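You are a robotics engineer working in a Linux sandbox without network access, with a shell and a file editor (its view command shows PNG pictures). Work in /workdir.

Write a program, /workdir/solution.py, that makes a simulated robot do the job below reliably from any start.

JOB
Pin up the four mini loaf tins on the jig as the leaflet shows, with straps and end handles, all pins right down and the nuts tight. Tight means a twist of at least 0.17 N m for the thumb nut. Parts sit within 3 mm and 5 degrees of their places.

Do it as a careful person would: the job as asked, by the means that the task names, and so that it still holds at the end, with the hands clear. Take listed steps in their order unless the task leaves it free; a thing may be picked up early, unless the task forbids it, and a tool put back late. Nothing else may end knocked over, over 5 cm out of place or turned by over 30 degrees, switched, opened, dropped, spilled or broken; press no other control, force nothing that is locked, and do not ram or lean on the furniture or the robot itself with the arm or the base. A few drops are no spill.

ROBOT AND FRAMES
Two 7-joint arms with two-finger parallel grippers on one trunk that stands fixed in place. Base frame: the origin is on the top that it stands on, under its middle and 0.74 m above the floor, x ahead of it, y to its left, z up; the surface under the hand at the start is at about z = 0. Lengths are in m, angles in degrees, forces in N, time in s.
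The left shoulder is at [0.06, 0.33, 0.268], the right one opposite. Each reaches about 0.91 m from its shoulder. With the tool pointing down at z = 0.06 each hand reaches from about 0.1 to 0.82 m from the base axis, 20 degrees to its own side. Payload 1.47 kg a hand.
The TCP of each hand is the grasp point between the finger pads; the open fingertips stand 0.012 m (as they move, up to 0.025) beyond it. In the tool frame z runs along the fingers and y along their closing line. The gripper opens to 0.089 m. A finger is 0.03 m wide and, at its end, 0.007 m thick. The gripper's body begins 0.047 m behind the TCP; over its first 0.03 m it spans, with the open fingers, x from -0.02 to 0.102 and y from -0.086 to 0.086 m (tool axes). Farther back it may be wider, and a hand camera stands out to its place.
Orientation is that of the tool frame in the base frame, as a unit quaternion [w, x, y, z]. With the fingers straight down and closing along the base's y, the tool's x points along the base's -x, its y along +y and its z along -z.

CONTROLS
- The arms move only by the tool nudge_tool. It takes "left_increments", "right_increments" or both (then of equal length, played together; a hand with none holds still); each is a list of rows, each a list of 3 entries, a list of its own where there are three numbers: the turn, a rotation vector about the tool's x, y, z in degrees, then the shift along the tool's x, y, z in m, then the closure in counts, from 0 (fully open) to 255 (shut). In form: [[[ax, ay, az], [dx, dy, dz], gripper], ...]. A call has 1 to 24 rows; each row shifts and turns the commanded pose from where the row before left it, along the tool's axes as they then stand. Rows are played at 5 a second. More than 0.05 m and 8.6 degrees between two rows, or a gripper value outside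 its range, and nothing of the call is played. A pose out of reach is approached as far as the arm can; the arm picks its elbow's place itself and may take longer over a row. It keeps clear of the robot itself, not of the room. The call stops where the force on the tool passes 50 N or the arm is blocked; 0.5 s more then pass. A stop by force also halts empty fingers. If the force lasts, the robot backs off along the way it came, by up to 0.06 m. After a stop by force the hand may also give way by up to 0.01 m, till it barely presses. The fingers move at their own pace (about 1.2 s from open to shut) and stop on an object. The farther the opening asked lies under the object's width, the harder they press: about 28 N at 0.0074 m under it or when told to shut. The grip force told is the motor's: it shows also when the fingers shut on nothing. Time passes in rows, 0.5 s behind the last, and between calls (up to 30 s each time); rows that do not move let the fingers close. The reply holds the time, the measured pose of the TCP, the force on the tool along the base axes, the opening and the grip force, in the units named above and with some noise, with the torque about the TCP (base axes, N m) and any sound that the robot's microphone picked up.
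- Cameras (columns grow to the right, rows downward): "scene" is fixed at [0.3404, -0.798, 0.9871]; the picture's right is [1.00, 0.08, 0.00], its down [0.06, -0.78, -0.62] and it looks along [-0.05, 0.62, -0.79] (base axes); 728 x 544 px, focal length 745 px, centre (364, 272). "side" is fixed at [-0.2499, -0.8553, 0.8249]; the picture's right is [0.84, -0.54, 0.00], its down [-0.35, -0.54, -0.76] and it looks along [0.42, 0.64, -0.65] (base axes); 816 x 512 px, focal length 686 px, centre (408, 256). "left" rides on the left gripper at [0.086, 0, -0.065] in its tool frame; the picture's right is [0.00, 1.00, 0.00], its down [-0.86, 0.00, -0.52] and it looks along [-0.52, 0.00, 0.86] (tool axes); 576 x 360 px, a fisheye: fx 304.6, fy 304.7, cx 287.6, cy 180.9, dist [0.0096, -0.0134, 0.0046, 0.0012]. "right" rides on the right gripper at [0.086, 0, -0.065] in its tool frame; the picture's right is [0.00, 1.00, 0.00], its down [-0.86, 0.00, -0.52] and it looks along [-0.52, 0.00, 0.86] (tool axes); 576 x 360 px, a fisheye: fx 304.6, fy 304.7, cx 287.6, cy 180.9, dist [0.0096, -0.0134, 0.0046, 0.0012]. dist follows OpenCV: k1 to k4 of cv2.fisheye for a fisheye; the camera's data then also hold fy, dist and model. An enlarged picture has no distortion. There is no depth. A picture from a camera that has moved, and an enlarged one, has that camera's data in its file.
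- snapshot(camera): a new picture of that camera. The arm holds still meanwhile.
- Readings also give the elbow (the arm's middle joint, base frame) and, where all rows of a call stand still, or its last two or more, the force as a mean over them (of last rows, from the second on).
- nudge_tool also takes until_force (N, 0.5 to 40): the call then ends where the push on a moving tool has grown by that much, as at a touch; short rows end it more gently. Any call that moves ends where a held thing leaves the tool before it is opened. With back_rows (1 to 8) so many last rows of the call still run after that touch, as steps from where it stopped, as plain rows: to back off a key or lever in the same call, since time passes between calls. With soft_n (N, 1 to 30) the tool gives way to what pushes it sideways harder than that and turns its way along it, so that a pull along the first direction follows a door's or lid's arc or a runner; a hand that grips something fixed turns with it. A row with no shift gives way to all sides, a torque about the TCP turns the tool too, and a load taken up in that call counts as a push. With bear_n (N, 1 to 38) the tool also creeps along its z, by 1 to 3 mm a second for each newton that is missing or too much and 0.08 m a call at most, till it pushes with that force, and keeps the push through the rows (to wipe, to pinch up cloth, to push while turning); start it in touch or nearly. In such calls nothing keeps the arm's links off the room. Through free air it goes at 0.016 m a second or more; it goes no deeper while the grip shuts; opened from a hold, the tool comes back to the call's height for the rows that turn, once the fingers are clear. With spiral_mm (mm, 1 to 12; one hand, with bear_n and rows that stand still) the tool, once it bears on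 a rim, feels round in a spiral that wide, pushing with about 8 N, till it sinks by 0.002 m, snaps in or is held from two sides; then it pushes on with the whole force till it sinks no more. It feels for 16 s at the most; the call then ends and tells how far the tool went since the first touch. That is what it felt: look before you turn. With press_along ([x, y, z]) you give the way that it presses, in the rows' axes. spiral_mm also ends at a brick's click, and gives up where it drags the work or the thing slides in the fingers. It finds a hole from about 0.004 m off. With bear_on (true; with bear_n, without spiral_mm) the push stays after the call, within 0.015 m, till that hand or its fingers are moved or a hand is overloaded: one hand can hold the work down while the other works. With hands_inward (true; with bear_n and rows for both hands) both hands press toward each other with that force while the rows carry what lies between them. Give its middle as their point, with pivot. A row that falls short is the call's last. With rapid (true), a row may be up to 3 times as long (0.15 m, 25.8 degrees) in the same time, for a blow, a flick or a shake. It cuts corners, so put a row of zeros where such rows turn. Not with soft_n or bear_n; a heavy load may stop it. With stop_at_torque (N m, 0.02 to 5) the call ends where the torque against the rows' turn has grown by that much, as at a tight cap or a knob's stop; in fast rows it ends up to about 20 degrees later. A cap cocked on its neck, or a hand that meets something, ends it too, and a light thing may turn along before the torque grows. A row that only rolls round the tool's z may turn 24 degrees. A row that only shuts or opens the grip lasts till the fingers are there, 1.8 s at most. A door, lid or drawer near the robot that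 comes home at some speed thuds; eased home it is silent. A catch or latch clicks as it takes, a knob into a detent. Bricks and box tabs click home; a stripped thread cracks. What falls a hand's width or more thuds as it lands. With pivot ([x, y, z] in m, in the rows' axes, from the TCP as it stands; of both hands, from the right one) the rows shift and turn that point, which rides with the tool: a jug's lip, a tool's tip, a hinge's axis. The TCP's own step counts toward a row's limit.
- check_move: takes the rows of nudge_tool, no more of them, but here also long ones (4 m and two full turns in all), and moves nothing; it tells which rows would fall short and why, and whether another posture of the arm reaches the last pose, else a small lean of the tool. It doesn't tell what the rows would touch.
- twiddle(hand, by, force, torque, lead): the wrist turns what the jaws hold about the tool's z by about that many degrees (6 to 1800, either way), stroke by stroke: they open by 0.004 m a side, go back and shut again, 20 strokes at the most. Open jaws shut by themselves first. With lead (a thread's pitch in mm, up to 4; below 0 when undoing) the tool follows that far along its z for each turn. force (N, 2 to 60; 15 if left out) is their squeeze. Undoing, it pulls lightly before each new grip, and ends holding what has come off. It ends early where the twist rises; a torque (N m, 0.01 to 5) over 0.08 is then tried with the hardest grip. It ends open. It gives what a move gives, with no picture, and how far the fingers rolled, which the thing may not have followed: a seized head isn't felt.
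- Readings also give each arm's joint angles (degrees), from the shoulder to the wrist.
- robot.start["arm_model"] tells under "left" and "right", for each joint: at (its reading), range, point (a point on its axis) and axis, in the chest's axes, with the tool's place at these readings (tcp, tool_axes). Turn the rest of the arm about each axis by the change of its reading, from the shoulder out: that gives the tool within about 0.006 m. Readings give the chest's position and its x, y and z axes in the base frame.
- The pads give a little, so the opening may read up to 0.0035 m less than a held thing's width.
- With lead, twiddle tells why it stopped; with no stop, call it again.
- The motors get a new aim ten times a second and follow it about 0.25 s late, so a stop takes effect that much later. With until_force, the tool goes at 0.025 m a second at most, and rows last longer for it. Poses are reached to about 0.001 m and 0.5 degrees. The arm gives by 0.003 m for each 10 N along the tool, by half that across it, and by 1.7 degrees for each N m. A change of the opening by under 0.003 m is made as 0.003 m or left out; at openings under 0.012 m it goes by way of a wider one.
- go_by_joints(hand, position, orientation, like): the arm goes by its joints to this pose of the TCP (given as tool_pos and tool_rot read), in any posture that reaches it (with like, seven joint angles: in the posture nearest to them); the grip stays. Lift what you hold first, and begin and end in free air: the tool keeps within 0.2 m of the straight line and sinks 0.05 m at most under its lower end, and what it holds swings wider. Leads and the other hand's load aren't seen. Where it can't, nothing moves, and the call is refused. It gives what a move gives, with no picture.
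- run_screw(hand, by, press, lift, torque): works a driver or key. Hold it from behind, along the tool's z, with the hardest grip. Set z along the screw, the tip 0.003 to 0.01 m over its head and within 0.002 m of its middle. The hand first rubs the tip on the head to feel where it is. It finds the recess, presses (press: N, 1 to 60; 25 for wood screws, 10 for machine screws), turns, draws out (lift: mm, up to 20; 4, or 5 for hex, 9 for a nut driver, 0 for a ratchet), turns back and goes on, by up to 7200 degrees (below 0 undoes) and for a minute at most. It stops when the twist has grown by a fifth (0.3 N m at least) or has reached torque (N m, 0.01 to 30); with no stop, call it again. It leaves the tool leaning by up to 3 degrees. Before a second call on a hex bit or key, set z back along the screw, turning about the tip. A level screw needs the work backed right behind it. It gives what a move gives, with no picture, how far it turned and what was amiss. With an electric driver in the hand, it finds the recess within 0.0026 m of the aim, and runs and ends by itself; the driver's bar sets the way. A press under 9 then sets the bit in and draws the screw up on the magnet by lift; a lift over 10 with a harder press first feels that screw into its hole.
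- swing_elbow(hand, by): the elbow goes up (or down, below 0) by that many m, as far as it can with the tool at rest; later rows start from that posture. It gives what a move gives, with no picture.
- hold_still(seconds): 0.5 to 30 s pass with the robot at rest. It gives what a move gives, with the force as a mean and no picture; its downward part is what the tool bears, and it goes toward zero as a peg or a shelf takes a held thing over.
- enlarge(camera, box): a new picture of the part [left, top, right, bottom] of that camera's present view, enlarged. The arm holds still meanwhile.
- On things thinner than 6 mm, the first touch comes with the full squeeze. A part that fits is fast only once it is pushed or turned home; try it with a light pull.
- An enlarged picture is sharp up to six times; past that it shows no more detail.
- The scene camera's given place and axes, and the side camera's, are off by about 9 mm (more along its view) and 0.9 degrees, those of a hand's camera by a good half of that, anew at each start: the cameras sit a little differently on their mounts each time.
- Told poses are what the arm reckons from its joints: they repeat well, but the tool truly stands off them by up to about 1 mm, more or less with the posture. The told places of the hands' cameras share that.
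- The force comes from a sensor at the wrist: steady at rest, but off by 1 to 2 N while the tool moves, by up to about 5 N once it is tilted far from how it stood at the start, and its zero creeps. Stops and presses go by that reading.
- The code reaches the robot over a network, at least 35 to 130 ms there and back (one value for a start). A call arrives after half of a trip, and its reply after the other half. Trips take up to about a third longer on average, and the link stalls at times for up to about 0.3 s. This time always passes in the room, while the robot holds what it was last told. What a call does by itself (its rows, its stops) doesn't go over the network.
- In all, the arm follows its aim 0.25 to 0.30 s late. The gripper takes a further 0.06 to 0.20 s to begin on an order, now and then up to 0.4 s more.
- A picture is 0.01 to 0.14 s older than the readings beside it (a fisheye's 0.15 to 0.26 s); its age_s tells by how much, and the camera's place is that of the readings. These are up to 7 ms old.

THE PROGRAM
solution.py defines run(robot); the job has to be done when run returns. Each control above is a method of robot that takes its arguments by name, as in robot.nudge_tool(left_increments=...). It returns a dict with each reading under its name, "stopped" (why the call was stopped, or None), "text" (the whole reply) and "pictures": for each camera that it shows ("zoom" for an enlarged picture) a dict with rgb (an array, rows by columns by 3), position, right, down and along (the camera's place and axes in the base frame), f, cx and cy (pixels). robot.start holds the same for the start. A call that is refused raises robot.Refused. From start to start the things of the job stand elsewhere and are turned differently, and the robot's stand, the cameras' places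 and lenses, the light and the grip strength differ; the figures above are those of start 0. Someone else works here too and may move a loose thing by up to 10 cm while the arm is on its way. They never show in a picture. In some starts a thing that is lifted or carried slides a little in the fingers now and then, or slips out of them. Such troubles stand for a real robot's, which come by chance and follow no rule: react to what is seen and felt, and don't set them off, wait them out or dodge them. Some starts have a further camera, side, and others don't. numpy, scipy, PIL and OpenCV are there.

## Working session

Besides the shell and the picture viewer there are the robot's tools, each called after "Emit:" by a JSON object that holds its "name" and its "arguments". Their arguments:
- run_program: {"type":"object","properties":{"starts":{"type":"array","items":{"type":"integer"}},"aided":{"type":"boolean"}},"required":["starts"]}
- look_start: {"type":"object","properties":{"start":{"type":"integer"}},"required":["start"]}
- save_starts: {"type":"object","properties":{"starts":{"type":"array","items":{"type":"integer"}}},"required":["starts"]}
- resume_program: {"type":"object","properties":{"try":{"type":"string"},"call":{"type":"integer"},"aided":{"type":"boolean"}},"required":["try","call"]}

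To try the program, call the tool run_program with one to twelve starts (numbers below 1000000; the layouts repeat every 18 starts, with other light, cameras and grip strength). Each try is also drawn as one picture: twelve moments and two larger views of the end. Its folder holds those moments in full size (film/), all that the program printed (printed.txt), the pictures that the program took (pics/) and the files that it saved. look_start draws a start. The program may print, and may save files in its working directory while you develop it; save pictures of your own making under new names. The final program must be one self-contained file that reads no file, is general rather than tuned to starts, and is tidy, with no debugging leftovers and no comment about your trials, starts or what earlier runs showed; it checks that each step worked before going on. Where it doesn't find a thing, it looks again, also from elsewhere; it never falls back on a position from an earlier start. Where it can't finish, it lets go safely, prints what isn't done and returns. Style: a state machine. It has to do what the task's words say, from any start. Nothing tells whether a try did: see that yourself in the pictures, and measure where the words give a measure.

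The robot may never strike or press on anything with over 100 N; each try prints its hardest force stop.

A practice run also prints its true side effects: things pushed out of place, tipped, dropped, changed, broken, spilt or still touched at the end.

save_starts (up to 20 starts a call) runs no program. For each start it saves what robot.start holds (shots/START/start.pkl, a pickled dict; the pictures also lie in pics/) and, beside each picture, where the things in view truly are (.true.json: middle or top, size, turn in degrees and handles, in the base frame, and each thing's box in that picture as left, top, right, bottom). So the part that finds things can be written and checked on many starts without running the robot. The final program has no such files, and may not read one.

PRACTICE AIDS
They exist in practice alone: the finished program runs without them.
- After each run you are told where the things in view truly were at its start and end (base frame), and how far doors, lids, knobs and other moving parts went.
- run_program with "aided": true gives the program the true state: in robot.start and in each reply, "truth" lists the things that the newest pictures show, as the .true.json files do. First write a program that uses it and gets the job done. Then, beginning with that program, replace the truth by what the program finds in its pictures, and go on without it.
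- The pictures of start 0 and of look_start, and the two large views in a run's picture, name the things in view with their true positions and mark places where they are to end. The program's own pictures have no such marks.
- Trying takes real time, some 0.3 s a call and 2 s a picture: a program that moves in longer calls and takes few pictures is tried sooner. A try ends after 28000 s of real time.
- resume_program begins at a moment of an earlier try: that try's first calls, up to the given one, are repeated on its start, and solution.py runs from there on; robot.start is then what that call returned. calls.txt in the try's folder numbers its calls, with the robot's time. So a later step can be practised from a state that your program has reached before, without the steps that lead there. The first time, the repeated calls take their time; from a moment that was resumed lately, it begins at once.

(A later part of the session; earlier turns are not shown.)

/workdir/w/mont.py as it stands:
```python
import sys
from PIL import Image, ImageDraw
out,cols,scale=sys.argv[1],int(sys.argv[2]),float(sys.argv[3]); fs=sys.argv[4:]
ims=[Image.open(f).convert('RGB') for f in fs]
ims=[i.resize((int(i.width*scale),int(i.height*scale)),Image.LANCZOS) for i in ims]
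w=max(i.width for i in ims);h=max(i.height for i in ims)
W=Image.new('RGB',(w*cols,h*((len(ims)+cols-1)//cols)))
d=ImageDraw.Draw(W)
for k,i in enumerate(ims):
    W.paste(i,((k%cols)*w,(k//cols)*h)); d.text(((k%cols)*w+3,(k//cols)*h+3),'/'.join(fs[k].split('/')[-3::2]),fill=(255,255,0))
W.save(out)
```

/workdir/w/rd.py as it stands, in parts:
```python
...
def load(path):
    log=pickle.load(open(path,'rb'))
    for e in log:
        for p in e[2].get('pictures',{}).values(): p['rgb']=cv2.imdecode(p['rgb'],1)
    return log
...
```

```bash
cd /workdir; for r in 011_start1 011_start14 010_start4 007_start4 008_start4 009_start4; do echo $r; ls runs/$r; ls runs/$r/pics | grep png | tr '\n' ' '; echo; done; cat runs/011_start14/out.txt; cat shots/4/pics/000_scene.true.json | head -c 3000
```

```text
011_start1
calls.txt
film
film.png
log.pkl
out.txt
pics
printed.txt
solution.py
000_left.png 000_right.png 000_scene.png 000_side.png 007_left.png 011_zoom.png 014_zoom.png 018_zoom.png 021_zoom.png 025_zoom.png 028_zoom.png 032_left.png 035_left.png 039_left.png 044_zoom.png 047_zoom.png 051_zoom.png 054_zoom.png 058_zoom.png 061_zoom.png 065_right.png 068_right.png 072_right.png 080_zoom.png 084_zoom.png 089_zoom.png 113_zoom.png 118_zoom.png 
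011_start14
calls.txt
film
film.png
log.pkl
out.txt
pics
printed.txt
solution.py
000_left.png 000_right.png 000_scene.png 000_side.png 007_left.png 011_zoom.png 014_zoom.png 018_zoom.png 021_zoom.png 025_zoom.png 028_zoom.png 032_left.png 035_left.png 039_left.png 044_zoom.png 047_zoom.png 051_zoom.png 054_zoom.png 058_zoom.png 061_zoom.png 065_right.png 068_right.png 072_right.png 080_zoom.png 084_zoom.png 089_zoom.png 094_zoom.png 102_zoom.png 107_zoom.png 
010_start4
calls.txt
film
film.png
log.pkl
pics
printed.txt
solution.py
000_left.png 000_right.png 000_scene.png 000_side.png 006_left.png 011_zoom.png 015_zoom.png 018_zoom.png 022_zoom.png 025_zoom.png 029_zoom.png 033_left.png 036_left.png 040_left.png 043_left.png 047_left.png 050_left.png 056_zoom.png 060_zoom.png 065_zoom.png 069_zoom.png 077_zoom.png 081_zoom.png 
007_start4
calls.txt
film
film.png
log.pkl
pics
printed.txt
solution.py
000_left.png 000_right.png 000_scene.png 000_side.png 038_zoom.png 043_zoom.png 047_zoom.png 052_zoom.png 057_zoom.png 062_zoom.png 066_zoom.png 071_zoom.png 075_zoom.png 080_zoom.png 084_zoom.png 089_zoom.png 094_zoom.png 098_zoom.png 102_zoom.png 107_zoom.png 111_zoom.png 116_zoom.png 119_zoom.png 120_zoom.png 125_zoom.png 129_zoom.png 134_zoom.png 137_zoom.png 138_zoom.png 143_zoom.png 144_zoom.png 
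008_start4
calls.txt
film
film.png
log.pkl
pics
printed.txt
solution.py
145_zoom.png 146_zoom.png 152_zoom.png 157_zoom.png 160_zoom.png 163_zoom.png 165_zoom.png 168_zoom.png 174_zoom.png 179_zoom.png 182_zoom.png 185_zoom.png 187_zoom.png 190_zoom.png 196_zoom.png 201_zoom.png 204_zoom.png 207_zoom.png 210_zoom.png 213_zoom.png 219_zoom.png 224_zoom.png 227_zoom.png 230_zoom.png 233_zoom.png 236_zoom.png 242_zoom.png 246_zoom.png 249_zoom.png 254_zoom.png 259_zoom.png 263_zoom.png 267_zoom.png 271_zoom.png 274_zoom.png 277_zoom.png 279_zoom.png 
009_start4
calls.txt
film
film.png
log.pkl
pics
printed.txt
solution.py
281_zoom.png 290_zoom.png 296_zoom.png 299_zoom.png 303_zoom.png 306_zoom.png 309_zoom.png 312_zoom.png 315_zoom.png 320_zoom.png 325_zoom.png 328_zoom.png 331_zoom.png 334_zoom.png 337_zoom.png 340_zoom.png 343_zoom.png 344_zoom.png 
jig [0.3106 0.0509] 0.0 0.66974896 12.9
left 6 [ 0.3965  0.4028 -8.8734] [ 0.0102 -0.4052 -0.2651] [ 0.2995  0.0429 -0.0002] -0.46 0.092
left 8 [ 7.5628 -1.1337 -9.3151] [ 0.1022 -0.1515 -0.1228] [ 0.2999  0.0502 -0.0002] -0.48 0.104
left 7 [ 7.2602 -1.3778 -9.4777] [ 0.1303  0.0147 -0.4408] [ 0.3001  0.0499 -0.0002] -0.13 0.102
left 8 [ 7.1655 -1.7588 -8.9795] [ 0.123   0.0632 -0.5502] [ 0.3001  0.0501 -0.0007] -0.01 0.186
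left 8 [  7.0737  -1.5672 -10.1766] [ 0.178   0.0072 -0.5721] [0.3001 0.0501 0.0003] -0.02 0.177
left 8 [  6.9609  -1.6485 -10.343 ] [ 0.2176  0.0326 -0.5718] [0.3001 0.0501 0.0004] -0.02 0.17
t 37.5
  view [0.3  0.35 0.04] [0.3779 0.3567 0.3205] 5 0
  view [0.13 0.3  0.04] [0.1821 0.2783 0.2752] -23 0
  view [0.44 0.05 0.02] [0.435  0.0538 0.2617] -36 15
right 7 [ 0.228  -0.2128 -4.3379] [-0.3624 -0.2337 -0.1372] [ 0.2934  0.0539 -0.0001] -0.17 0.059
right 7 [ 6.5006 -5.2086 -4.1458] [-0.4253 -0.3123 -0.0164] [ 0.3003  0.0497 -0.0001] -0.28 0.117
right 5 [ 6.1985 -5.8037 -4.5064] [-0.3442 -0.2053 -0.2708] [ 0.3005  0.0499 -0.0001] -0.0 0.138
right 7 [ 5.9405 -5.8954 -4.5932] [-0.2938 -0.1877 -0.3097] [ 0.3004  0.05   -0.0001] 0.02 0.221
right 7 [ 6.0085 -5.8217 -5.2362] [-0.312  -0.2085 -0.308 ] [0.3004 0.05   0.0005] 0.03 0.207
right 6 [ 5.8624 -5.7932 -5.7211] [-0.2273 -0.2213 -0.2793] [0.3004 0.0499 0.0008] 0.01 0.206
  view [ 0.45  -0.25   0.001] [ 0.4353 -0.2532  0.1927] 12 15
  view [ 0.26  -0.25   0.041] [ 0.2708 -0.2259  0.1734] 247 15
  view [ 0.3   -0.25   0.001] [ 0.3826 -0.2227  0.2991] 18 0
mini loaf tin (0.377, 0.31, 0.021) r 0.318 left (0, 0, 0) 0.17 clear 0.011 carry True [-2.9, -19.7, 6.8, 156.7, 3.2, 42.7, -10.7] [0.0109, 0.321, 0.5611]
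    no left (0, 0, 0) 0.15 room
mini loaf tin (0.32, 0.481, 0.021) r 0.301 left (180, 0, 0) 0.43 clear 0.010 carry True [-37.3, -23.2, 7.5, 159.5, 4.4, 43.6, 65.1] [0.0101, 0.2842, 0.5581]
mini loaf tin (0.225, 0.338, 0.021) r 0.165 left (0, -15, 0) 0.86 clear 0.016 carry True [-5.1, -36.0, 3.8, 166.3, 1.4, 64.9, -4.1] [-0.0689, 0.3149, 0.5361]
mini loaf tin (0.188, 0.432, 0.021) r 0.164 left (180, -15, 0) 0.92 clear 0.061 carry True [-24.3, -37.4, -10.7, 166.9, -9.0, 65.5, -1.1] [-0.069, 0.2831, 0.532]
end handle (0.495, -0.312, 0.009) r 0.435 right (180, 0, 0) 0.17 clear 0.011 carry True [-131.2, -7.8, 131.4, 133.7, 8.7, 41.2, -21.9] [0.138, -0.2999, 0.5541]
end handle (0.483, -0.243, 0.009) r 0.432 right (180, 0, 0) 0.17 clear 0.011 carry True [-128.6, -4.8, 138.1, 135.6, 5.1, 40.9, 4.8] [0.1269, -0.3021, 0.5572]
t 118.9
{"time_s": 0.0, "things": [{"name": "mini loaf tin", "centre": [0.166, 0.509, 0.021], "size": [0.056, 0.112, 0.042], "yaw": -8.0, "tilt": 0, "foot_top_z": [0.0, 0.042]}, {"name": "mini loaf tin", "centre": [0.142, 0.693, 0.021], "size": [0.056, 0.112, 0.042], "yaw": 137.0, "tilt": 0, "foot_top_z": [0.0, 0.042], "box": [157, 204, 190, 246]}, {"name": "mini loaf tin", "centre": [0.369, 0.503, 0.021], "size": [0.056, 0.112, 0.042], "yaw": -104.0, "tilt": 0, "foot_top_z": [0.0, 0.042], "box": [328, 182, 362, 219]}, {"name": "mini loaf tin", "centre": [0.293, 0.665, 0.021], "size": [0.056, 0.112, 0.042], "yaw": -82.0, "tilt": 0, "foot_top_z": [0.0, 0.042]}, {"name": "flat strap", "centre": [0.418, 0.25, 0.015], "size": [0.378, 0.02, 0.002], "yaw": -90.0, "tilt": 0, "foot_top_z": [0.014, 0.017], "box": [368, 208, 535, 318]}, {"name": "flat strap", "centre": [0.466, 0.25, 0.015], "size": [0.378, 0.02, 0.002], "yaw": -90.0, "tilt": 0, "foot_top_z": [0.014, 0.017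], "box": [385, 196, 552, 302]}, {"name": "tack pin", "centre": [0.195, -0.005, 0.025], "size": [0.014, 0.014, 0.04], "yaw": -90.0, "tilt": 0, "foot_top_z": [0.005, 0.045], "box": [479, 411, 490, 426]}, {"name": "tack pin", "centre": [0.195, -0.05, 0.025], "size": [0.014, 0.014, 0.04], "yaw": -90.0, "tilt": 0, "foot_top_z": [0.005, 0.045], "box": [504, 430, 516, 446]}, {"name": "tack pin", "centre": [0.238, -0.005, 0.025], "size": [0.014, 0.014, 0.04], "yaw": -90.0, "tilt": 0, "foot_top_z": [0.005, 0.045], "box": [497, 392, 508, 407]}, {"name": "tack pin", "centre": [0.238, -0.05, 0.025], "size": [0.014, 0.014, 0.04], "yaw": -90.0, "tilt": 0, "foot_top_z": [0.005, 0.045], "box": [522, 411, 533, 426]}, {"name": "tack pin", "centre": [0.281, -0.005, 0.025], "size": [0.014, 0.014, 0.04], "yaw": -90.0, "tilt": 0, "foot_top_z": [0.005, 0.045], "box": [514, 375, 525, 389]}, {"name": "tack pin", "centre": [0.281, -0.05, 0.025], "size": [0.014, 0.014, 0.04], "yaw": -90.0, "tilt": 0, "foot_top_z": [0.005, 0.045], "box": [539, 392, 551, 407]}, {"name": "tack pin", "centre": [0.324, -0.005, 0.025], "size": [0.014, 0.014, 0.04], "yaw": -90.0, "tilt": 0, "foot_top_z": [0.005, 0.045], "box": [530, 357, 541, 372]}, {"name": "tack pin", "centre": [0.324, -0.05, 0.025], "size": [0.014, 0.014, 0.04], "yaw": -90.0, "tilt": 0, "foot_top_z": [0.005, 0.045], "box": [555, 375, 567, 389]}, {"name": "end handle", "centre": [0.447, -0.018, 0.009], "size": [0.032, 0.096, 0.017], "yaw": -96.0, "tilt": 0, "foot_top_z": [0.0, 0.017], "box": [556, 316, 607, 357]}, {"name": "end handle", "centre": [0.473, -0.094, 0.009], "size": [0.032, 0.096, 0.017], "yaw": -74.0, "tilt": 0, "foot_top_z": [0.0, 0.017], "box": [614, 328, 650, 379]}]}
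```

```bash
cd /workdir; R=runs/011_start14/pics; python3 w/mont.py w/a.png 3 1.0 $R/032_left.png $R/035_left.png $R/039_left.png $R/065_right.png $R/068_right.png $R/072_right.png; python3 w/mont.py w/b.png 3 0.7 $R/080_zoom.png $R/084_zoom.png $R/089_zoom.png $R/094_zoom.png $R/102_zoom.png $R/107_zoom.png
```

```text
(no output)
```

View /workdir/w/a.png

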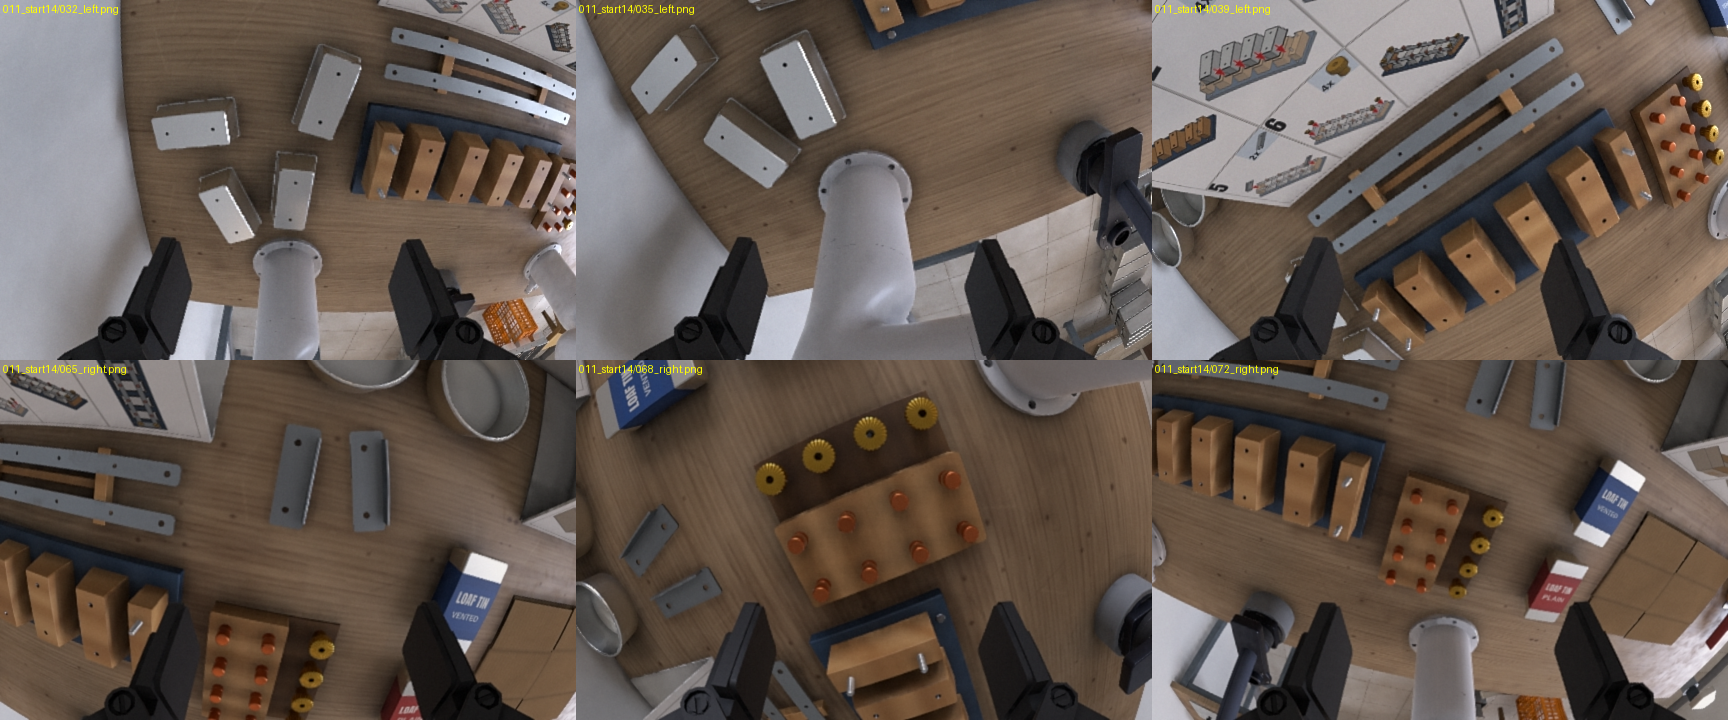

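View /workdir/w/b.png

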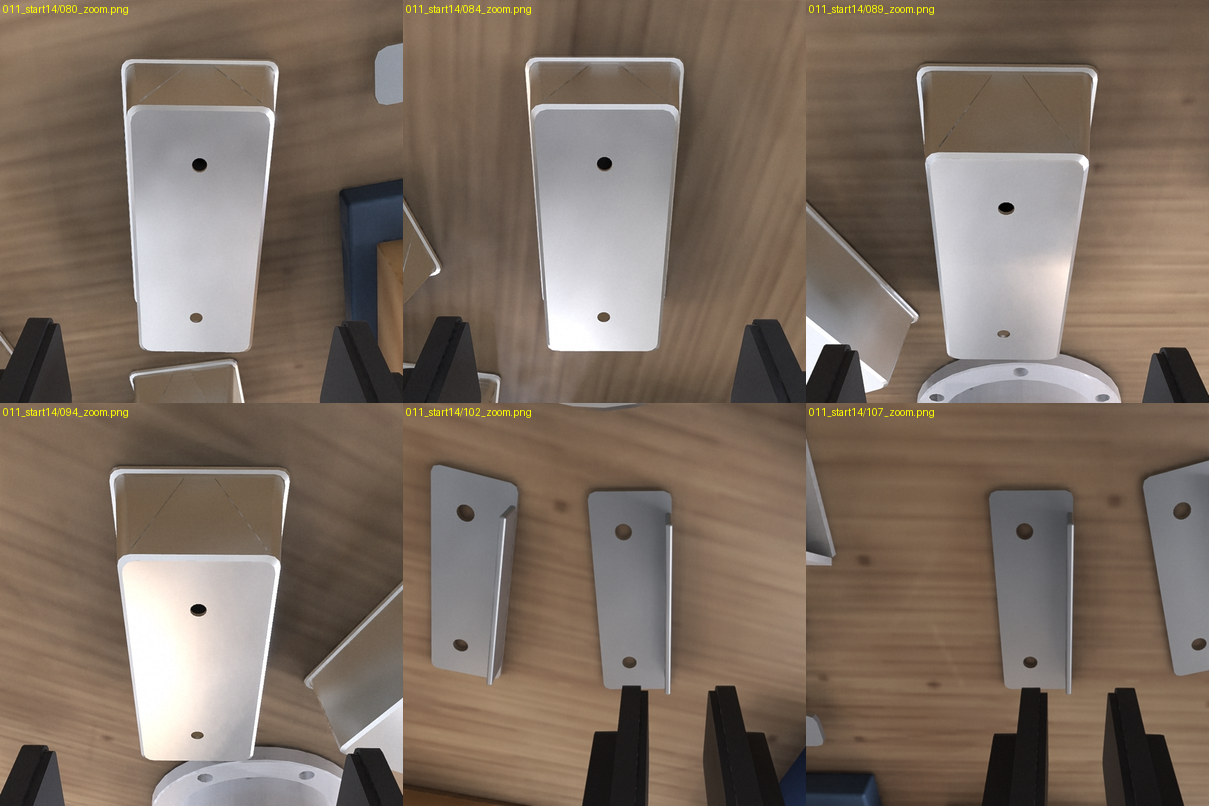

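```bash
cd /workdir; R=runs/007_start4/pics; python3 w/mont.py w/a.png 4 0.7 $R/043_zoom.png $R/047_zoom.png $R/052_zoom.png $R/102_zoom.png $R/107_zoom.png $R/111_zoom.png $R/116_zoom.png $R/119_zoom.png $R/120_zoom.png $R/125_zoom.png $R/138_zoom.png $R/143_zoom.png; R=runs/008_start4/pics; python3 w/mont.py w/b.png 4 0.7 $R/145_zoom.png $R/152_zoom.png $R/157_zoom.png $R/160_zoom.png $R/163_zoom.png $R/168_zoom.png $R/233_zoom.png $R/242_zoom.png $R/246_zoom.png $R/249_zoom.png $R/254_zoom.png $R/259_zoom.png $R/263_zoom.png $R/267_zoom.png $R/274_zoom.png $R/279_zoom.png
```

```text
(no output)
```

View /workdir/w/a.png

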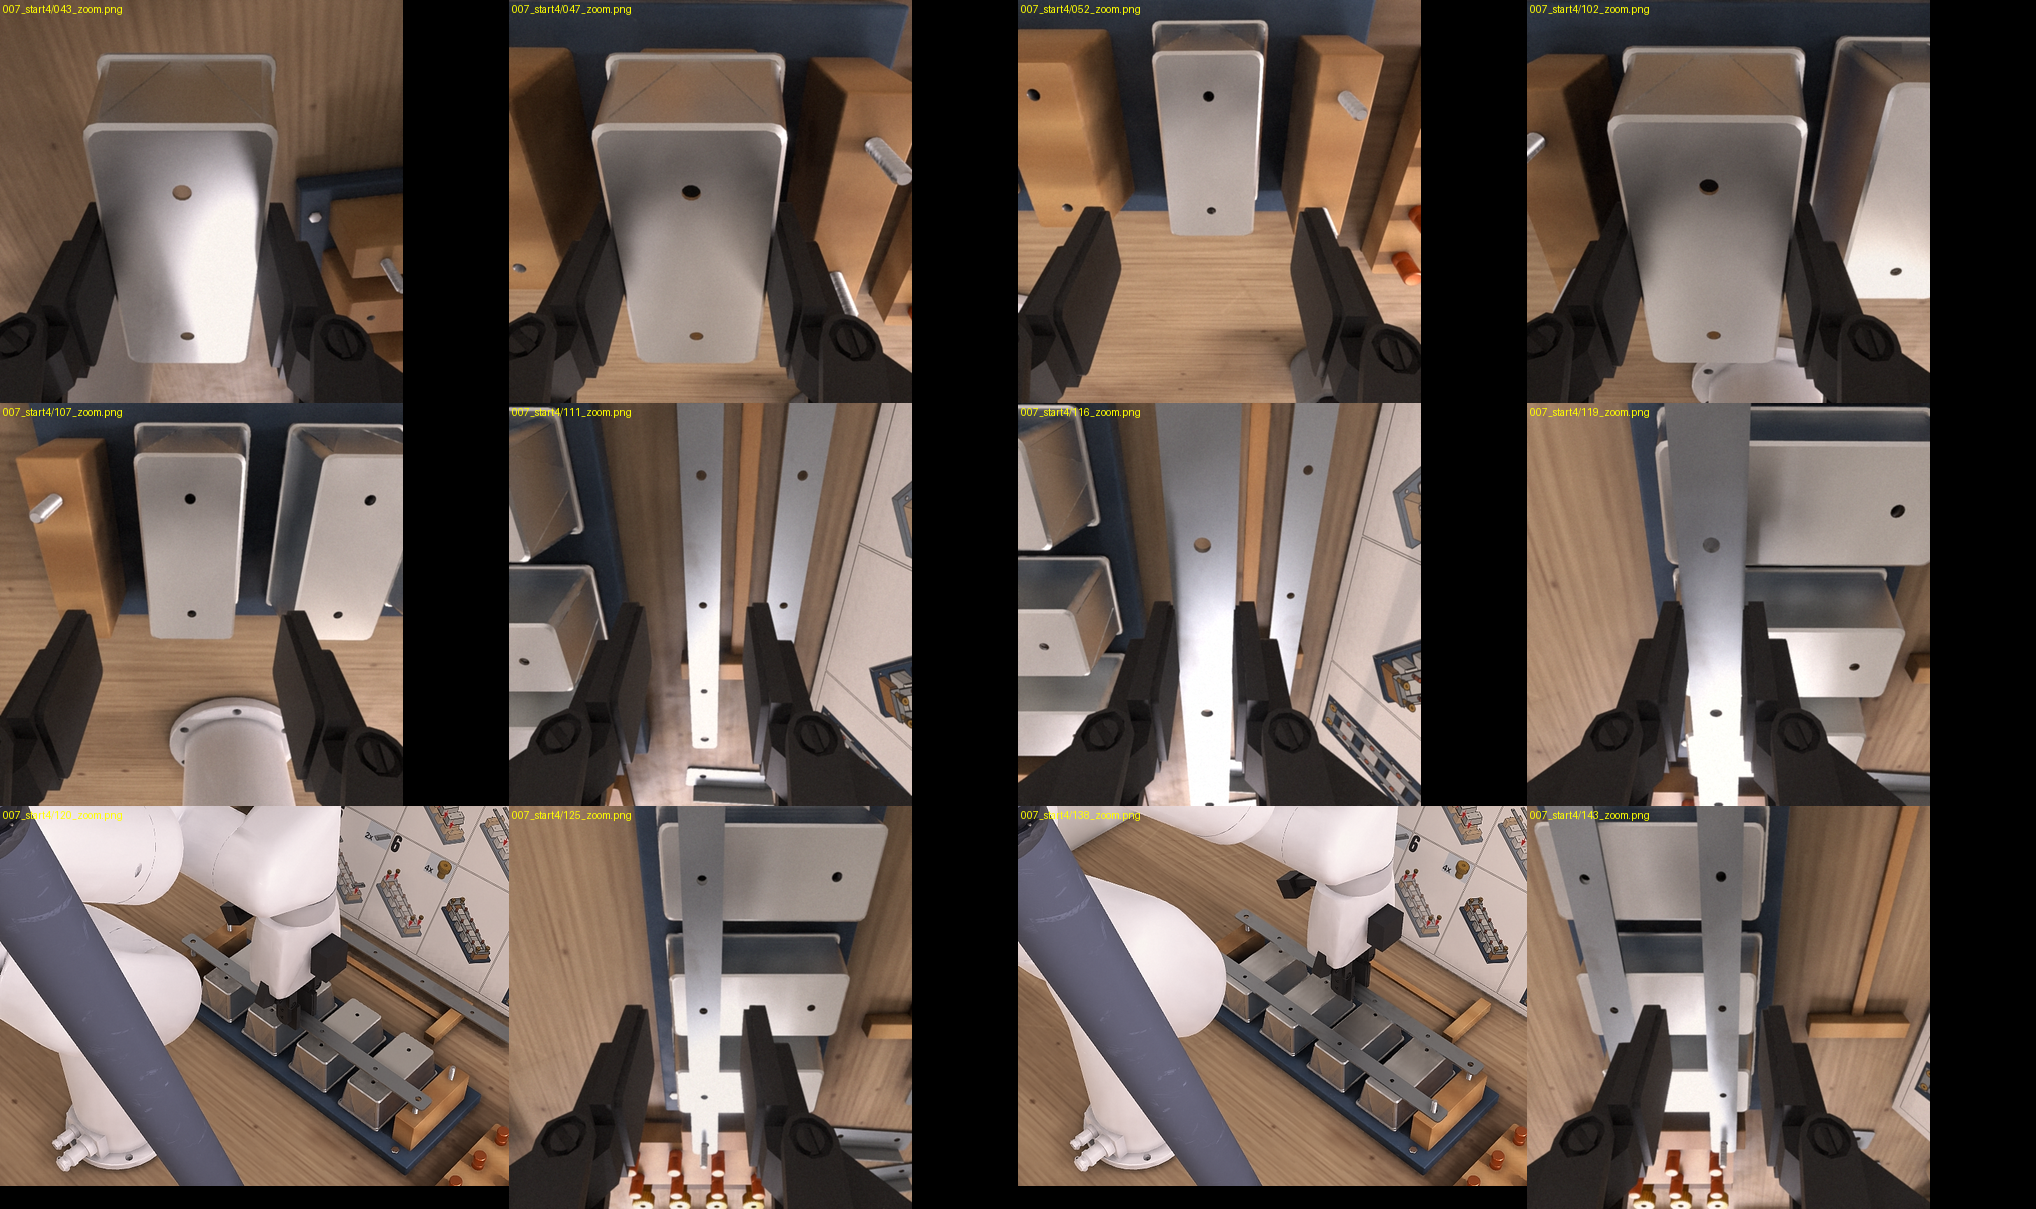

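View /workdir/w/b.png

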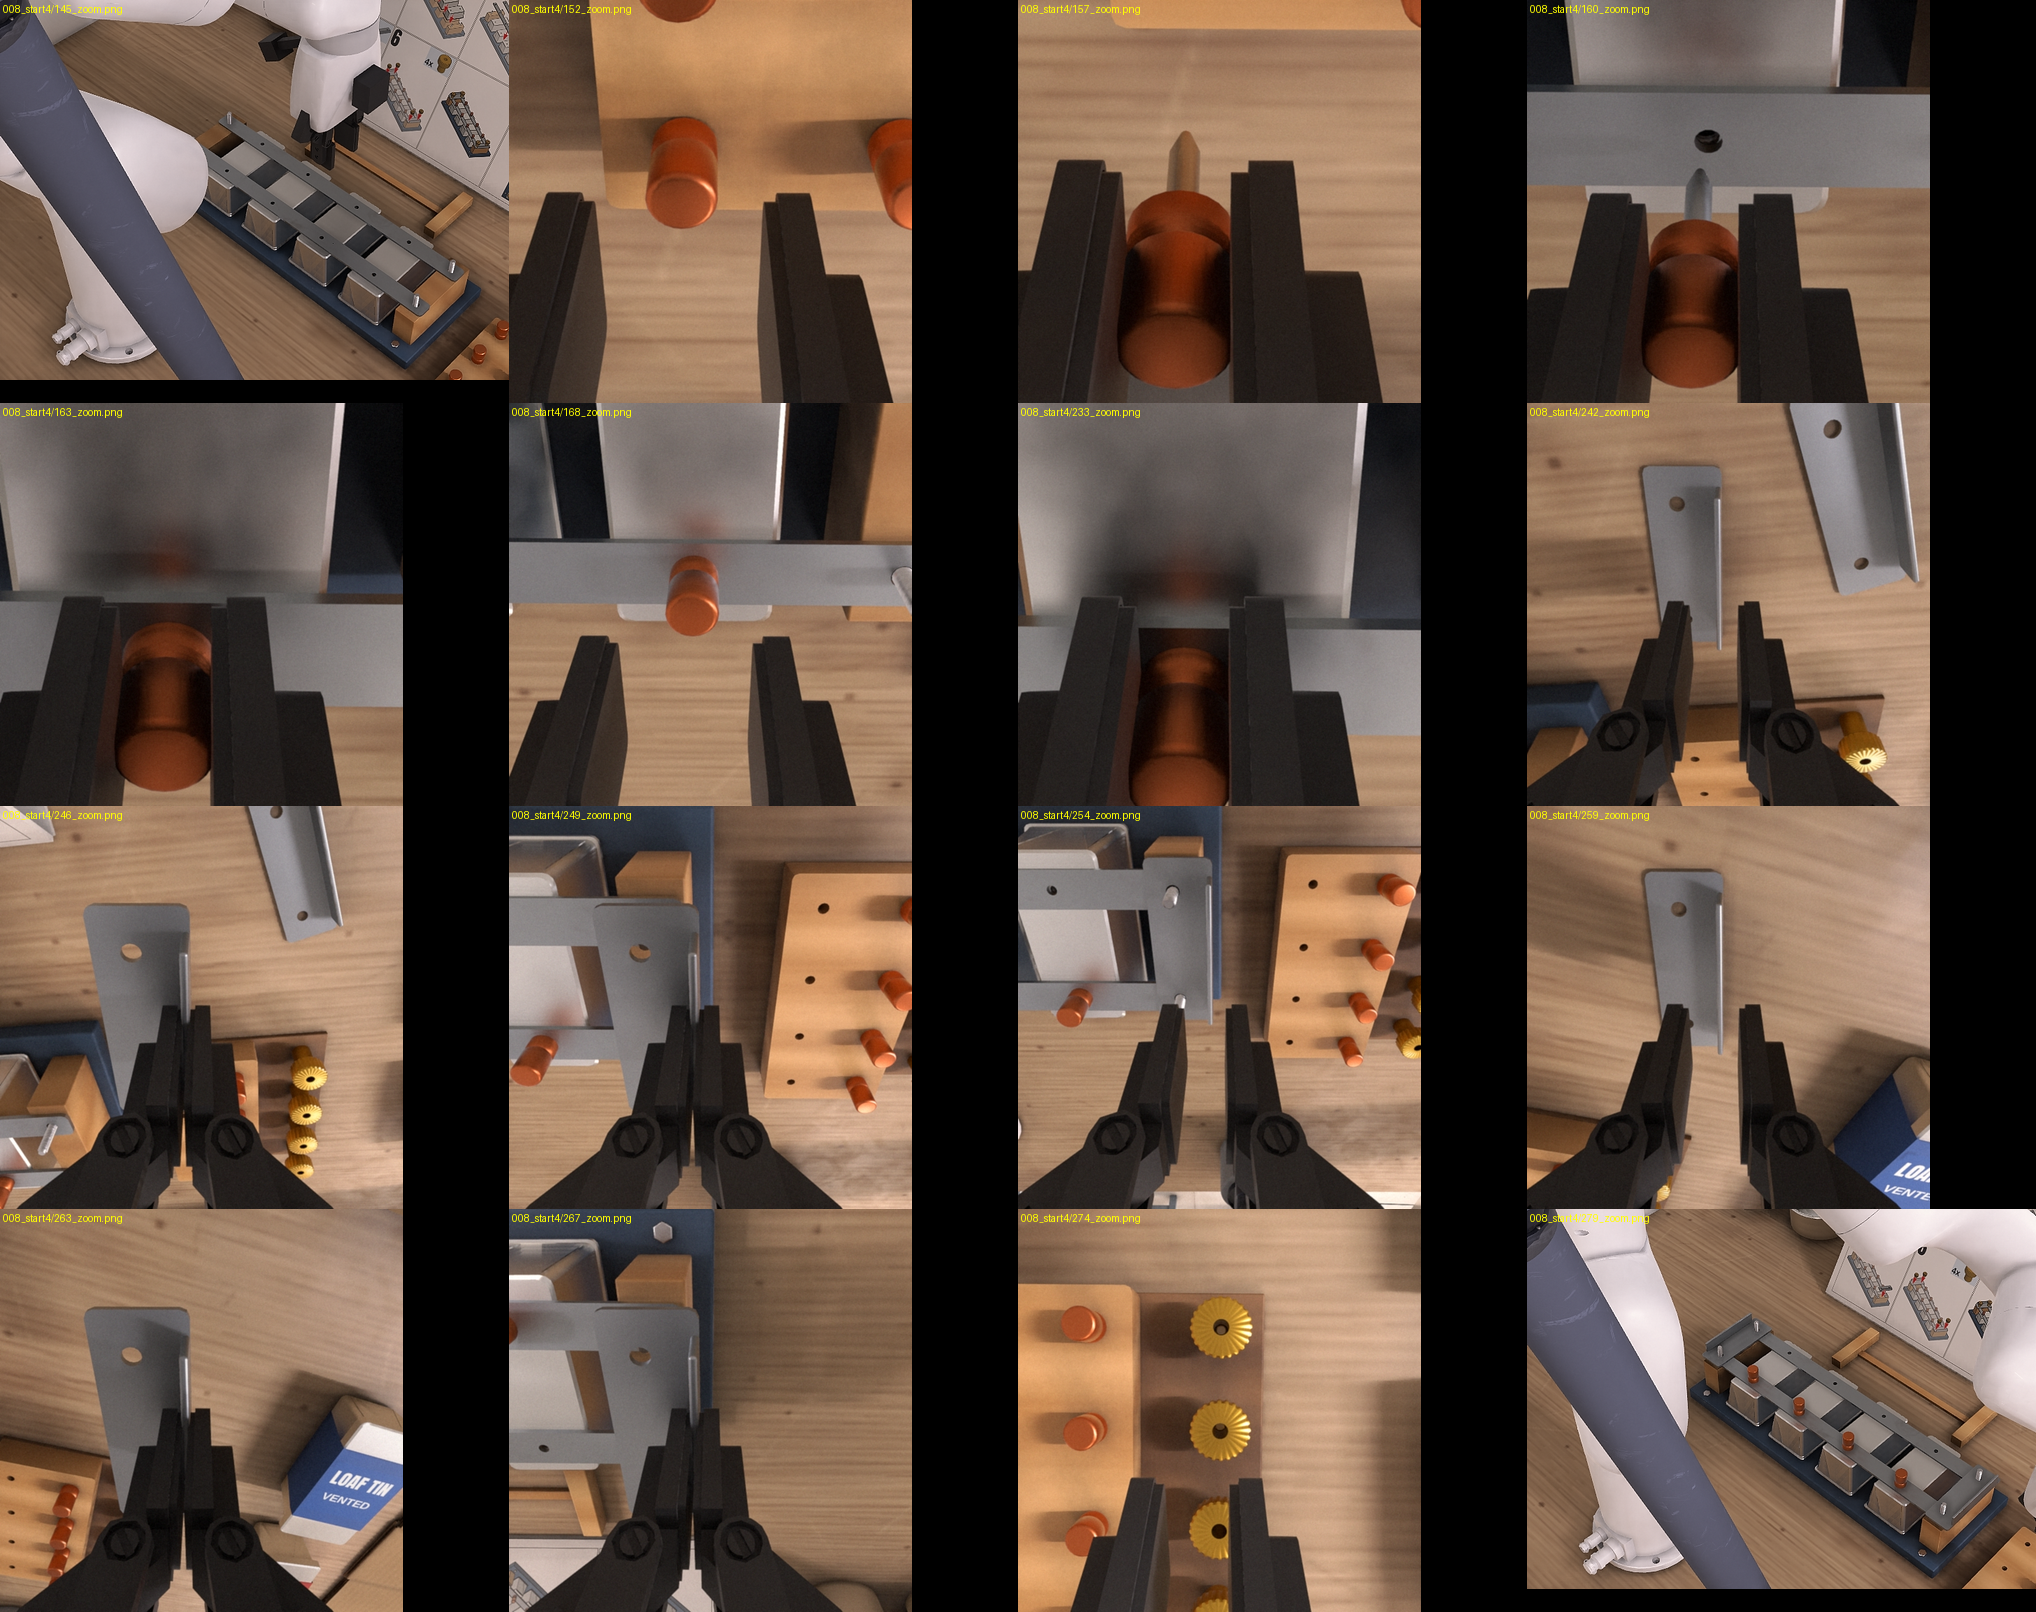

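```bash
cd /workdir; R=runs/009_start4/pics; python3 w/mont.py w/a.png 4 0.7 runs/008_start4/pics/277_zoom.png $R/281_zoom.png $R/290_zoom.png $R/296_zoom.png $R/299_zoom.png $R/303_zoom.png $R/306_zoom.png $R/309_zoom.png $R/312_zoom.png $R/315_zoom.png $R/343_zoom.png $R/344_zoom.png; cat runs/009_start4/printed.txt | cut -c1-330 | head -70; python3 - <<'E'
import pickle
d=pickle.load(open('shots/4/start.pkl','rb')); print(d['arm_model']['left']['range'], d['arm_model']['right']['range'])
E
```

```text
nut top t 325.3 [0.1947, -0.1071, 0.0563] err [-0.3 -1.1 16.3] F [-0.3, 0.9, 0.4] M [-0.11, -0.04, 0.0] w 0.0099 0.4 stopped in row 12 (left hand): the force on the tool changed by as much as was asked; the commanded pose now lies on the row's line, as far along as the tool got 
at nut t 333.2 [0.3238, -0.1058, 0.0473] err [-0.2  0.2 -0.2] F [-0.2, 0.9, -0.1] M [-0.14, -0.03, 0.0] w 0.038 0.1  
grip nut t 334.5 [0.3238, -0.1057, 0.0477] err [-0.2  0.3  0.3] F [-0.3, 0.7, 0.8] M [-0.16, -0.06, 0.0] w 0.0247 22.2  
lifted t 335.8 [0.3232, -0.1053, 0.0775] err [-0.8  0.7  0. ] F [-0.2, 1.0, -0.8] M [-0.16, -0.04, -0.01] w 0.0247 22.5  
hover t 339.6 [0.3319, 0.0744, 0.1283] err [-0.6  0.4 -0.2] F [-0.2, 0.9, -0.9] M [-0.14, -0.05, 0.0] w 0.0247 22.5  
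touch t 342.1 [0.3318, 0.0737, 0.115] err [-0.7 -0.3  6.5] F [-0.4, 1.1, 0.0] M [-0.16, -0.05, -0.02] w 0.0247 22.9 stopped in row 9 (left hand): the force on the tool changed by as much as was asked; the commanded pose now lies on the row's line, as far along as the tool got 
spiral t 351.1 [0.3329, 0.0743, 0.1117] err [ 1.1  0.6 -3.3] F [-0.2, 1.0, 0.2] M [-0.2, -0.05, -0.01] w 0.0251 22.8 stopped in row 2 (left hand): it sank and bears again, or is held from two sides; the commanded pose is now the measured one ['the left tool went since the first touch: [0.0011, 0.0006, -0.0032]']
twiddle t 415.9 [0.3326, 0.0736, 0.1073] err 0 F [-0.3, 0.8, -0.3] M [-0.12, -0.06, 0.0] w 0.0376 0.1  ['fingers rolled: 1100.0', 'strokes: 7']
['t: 415.9', 'fingers rolled: 1100.0', 'strokes: 7']
twiddle t 477.8 [0.3321, 0.0741, 0.1043] err 0 F [-0.2, 1.2, -0.3] M [-0.19, -0.04, 0.0] w 0.0372 0.1  ['fingers rolled: 890.0', 'strokes: 6']
['t: 477.8', 'fingers rolled: 890.0', 'strokes: 6']
twiddle t 515.3 [0.3323, 0.0738, 0.1049] err 0 F [-0.3, 1.2, -0.6] M [-0.18, -0.06, 0.0] w 0.0365 0.1 the twist at the wrist rose to the torque asked for ['fingers rolled: 247.0', 'strokes: 4']
['t: 515.3', 'fingers rolled: 247.0', 'strokes: 4', 'stopped: the twist at the wrist rose to the torque asked for']
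at nut t 525.4 [0.2809, -0.1063, 0.0478] err [-0.1 -0.3  0.3] F [-0.4, 1.1, -0.3] M [-0.17, -0.09, 0.0] w 0.0376 0.0  
grip nut t 526.7 [0.2808, -0.106, 0.0475] err [-0.2  0.1 -0.1] F [-0.5, 1.2, -0.4] M [-0.19, -0.1, 0.01] w 0.0247 22.7  
lifted t 528.0 [0.2805, -0.1063, 0.0776] err [-0.5 -0.3  0.1] F [-0.4, 1.3, -1.3] M [-0.19, -0.08, 0.0] w 0.0247 23.1  
hover t 532.0 [0.2696, 0.074, 0.1288] err [-0.9 -0.   0.3] F [-0.4, 1.4, -1.1] M [-0.21, -0.07, 0.01] w 0.0247 22.6  
touch t 533.8 [0.2701, 0.0731, 0.1233] err [-0.4 -0.9 14.8] F [-0.6, 1.5, -0.5] M [-0.2, -0.11, 0.0] w 0.0247 23.0 stopped in row 5 (left hand): the force on the tool changed by as much as was asked; the commanded pose now lies on the row's line, as far along as the tool got 
spiral t 539.3 [0.271, 0.073, 0.1142] err [ 0.9 -0.1 -9.1] F [-0.6, 1.4, -0.1] M [-0.2, -0.05, 0.0] w 0.0247 22.8 stopped in row 2 (left hand): it sank and bears again, or is held from two sides; the commanded pose is now the measured one ['the left tool went since the first touch: [-0.0001, -0.0002, -0.0086]']
twiddle t 603.0 [0.2676, 0.074, 0.1109] err 0 F [-0.6, 1.4, -0.6] M [-0.21, -0.1, -0.01] w 0.038 0.1  ['fingers rolled: 1110.0', 'strokes: 7']
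['t: 603.0', 'fingers rolled: 1110.0', 'strokes: 7']
twiddle t 665.3 [0.2683, 0.0732, 0.1078] err 0 F [-0.8, 1.4, -0.7] M [-0.2, -0.12, 0.0] w 0.0384 0.0  ['fingers rolled: 900.0', 'strokes: 6']
['t: 665.3', 'fingers rolled: 900.0', 'strokes: 6']
twiddle t 731.6 [0.2682, 0.0739, 0.1061] err 0 F [-0.7, 1.4, -0.4] M [-0.21, -0.1, 0.01] w 0.0365 0.0 the twist at the wrist rose to the torque asked for ['fingers rolled: 465.0', 'strokes: 8']
['t: 731.6', 'fingers rolled: 465.0', 'strokes: 8', 'stopped: the twist at the wrist rose to the torque asked for']
[[-175.0, 175.0], [-116.0, 118.0], [-175.0, 175.0], [-3.0, 181.0], [-175.0, 175.0], [-95.0, 178.0], [-175.0, 175.0]] [[-175.0, 175.0], [-116.0, 118.0], [-175.0, 175.0], [-3.0, 181.0], [-175.0, 175.0], [-95.0, 178.0], [-175.0, 175.0]]
```

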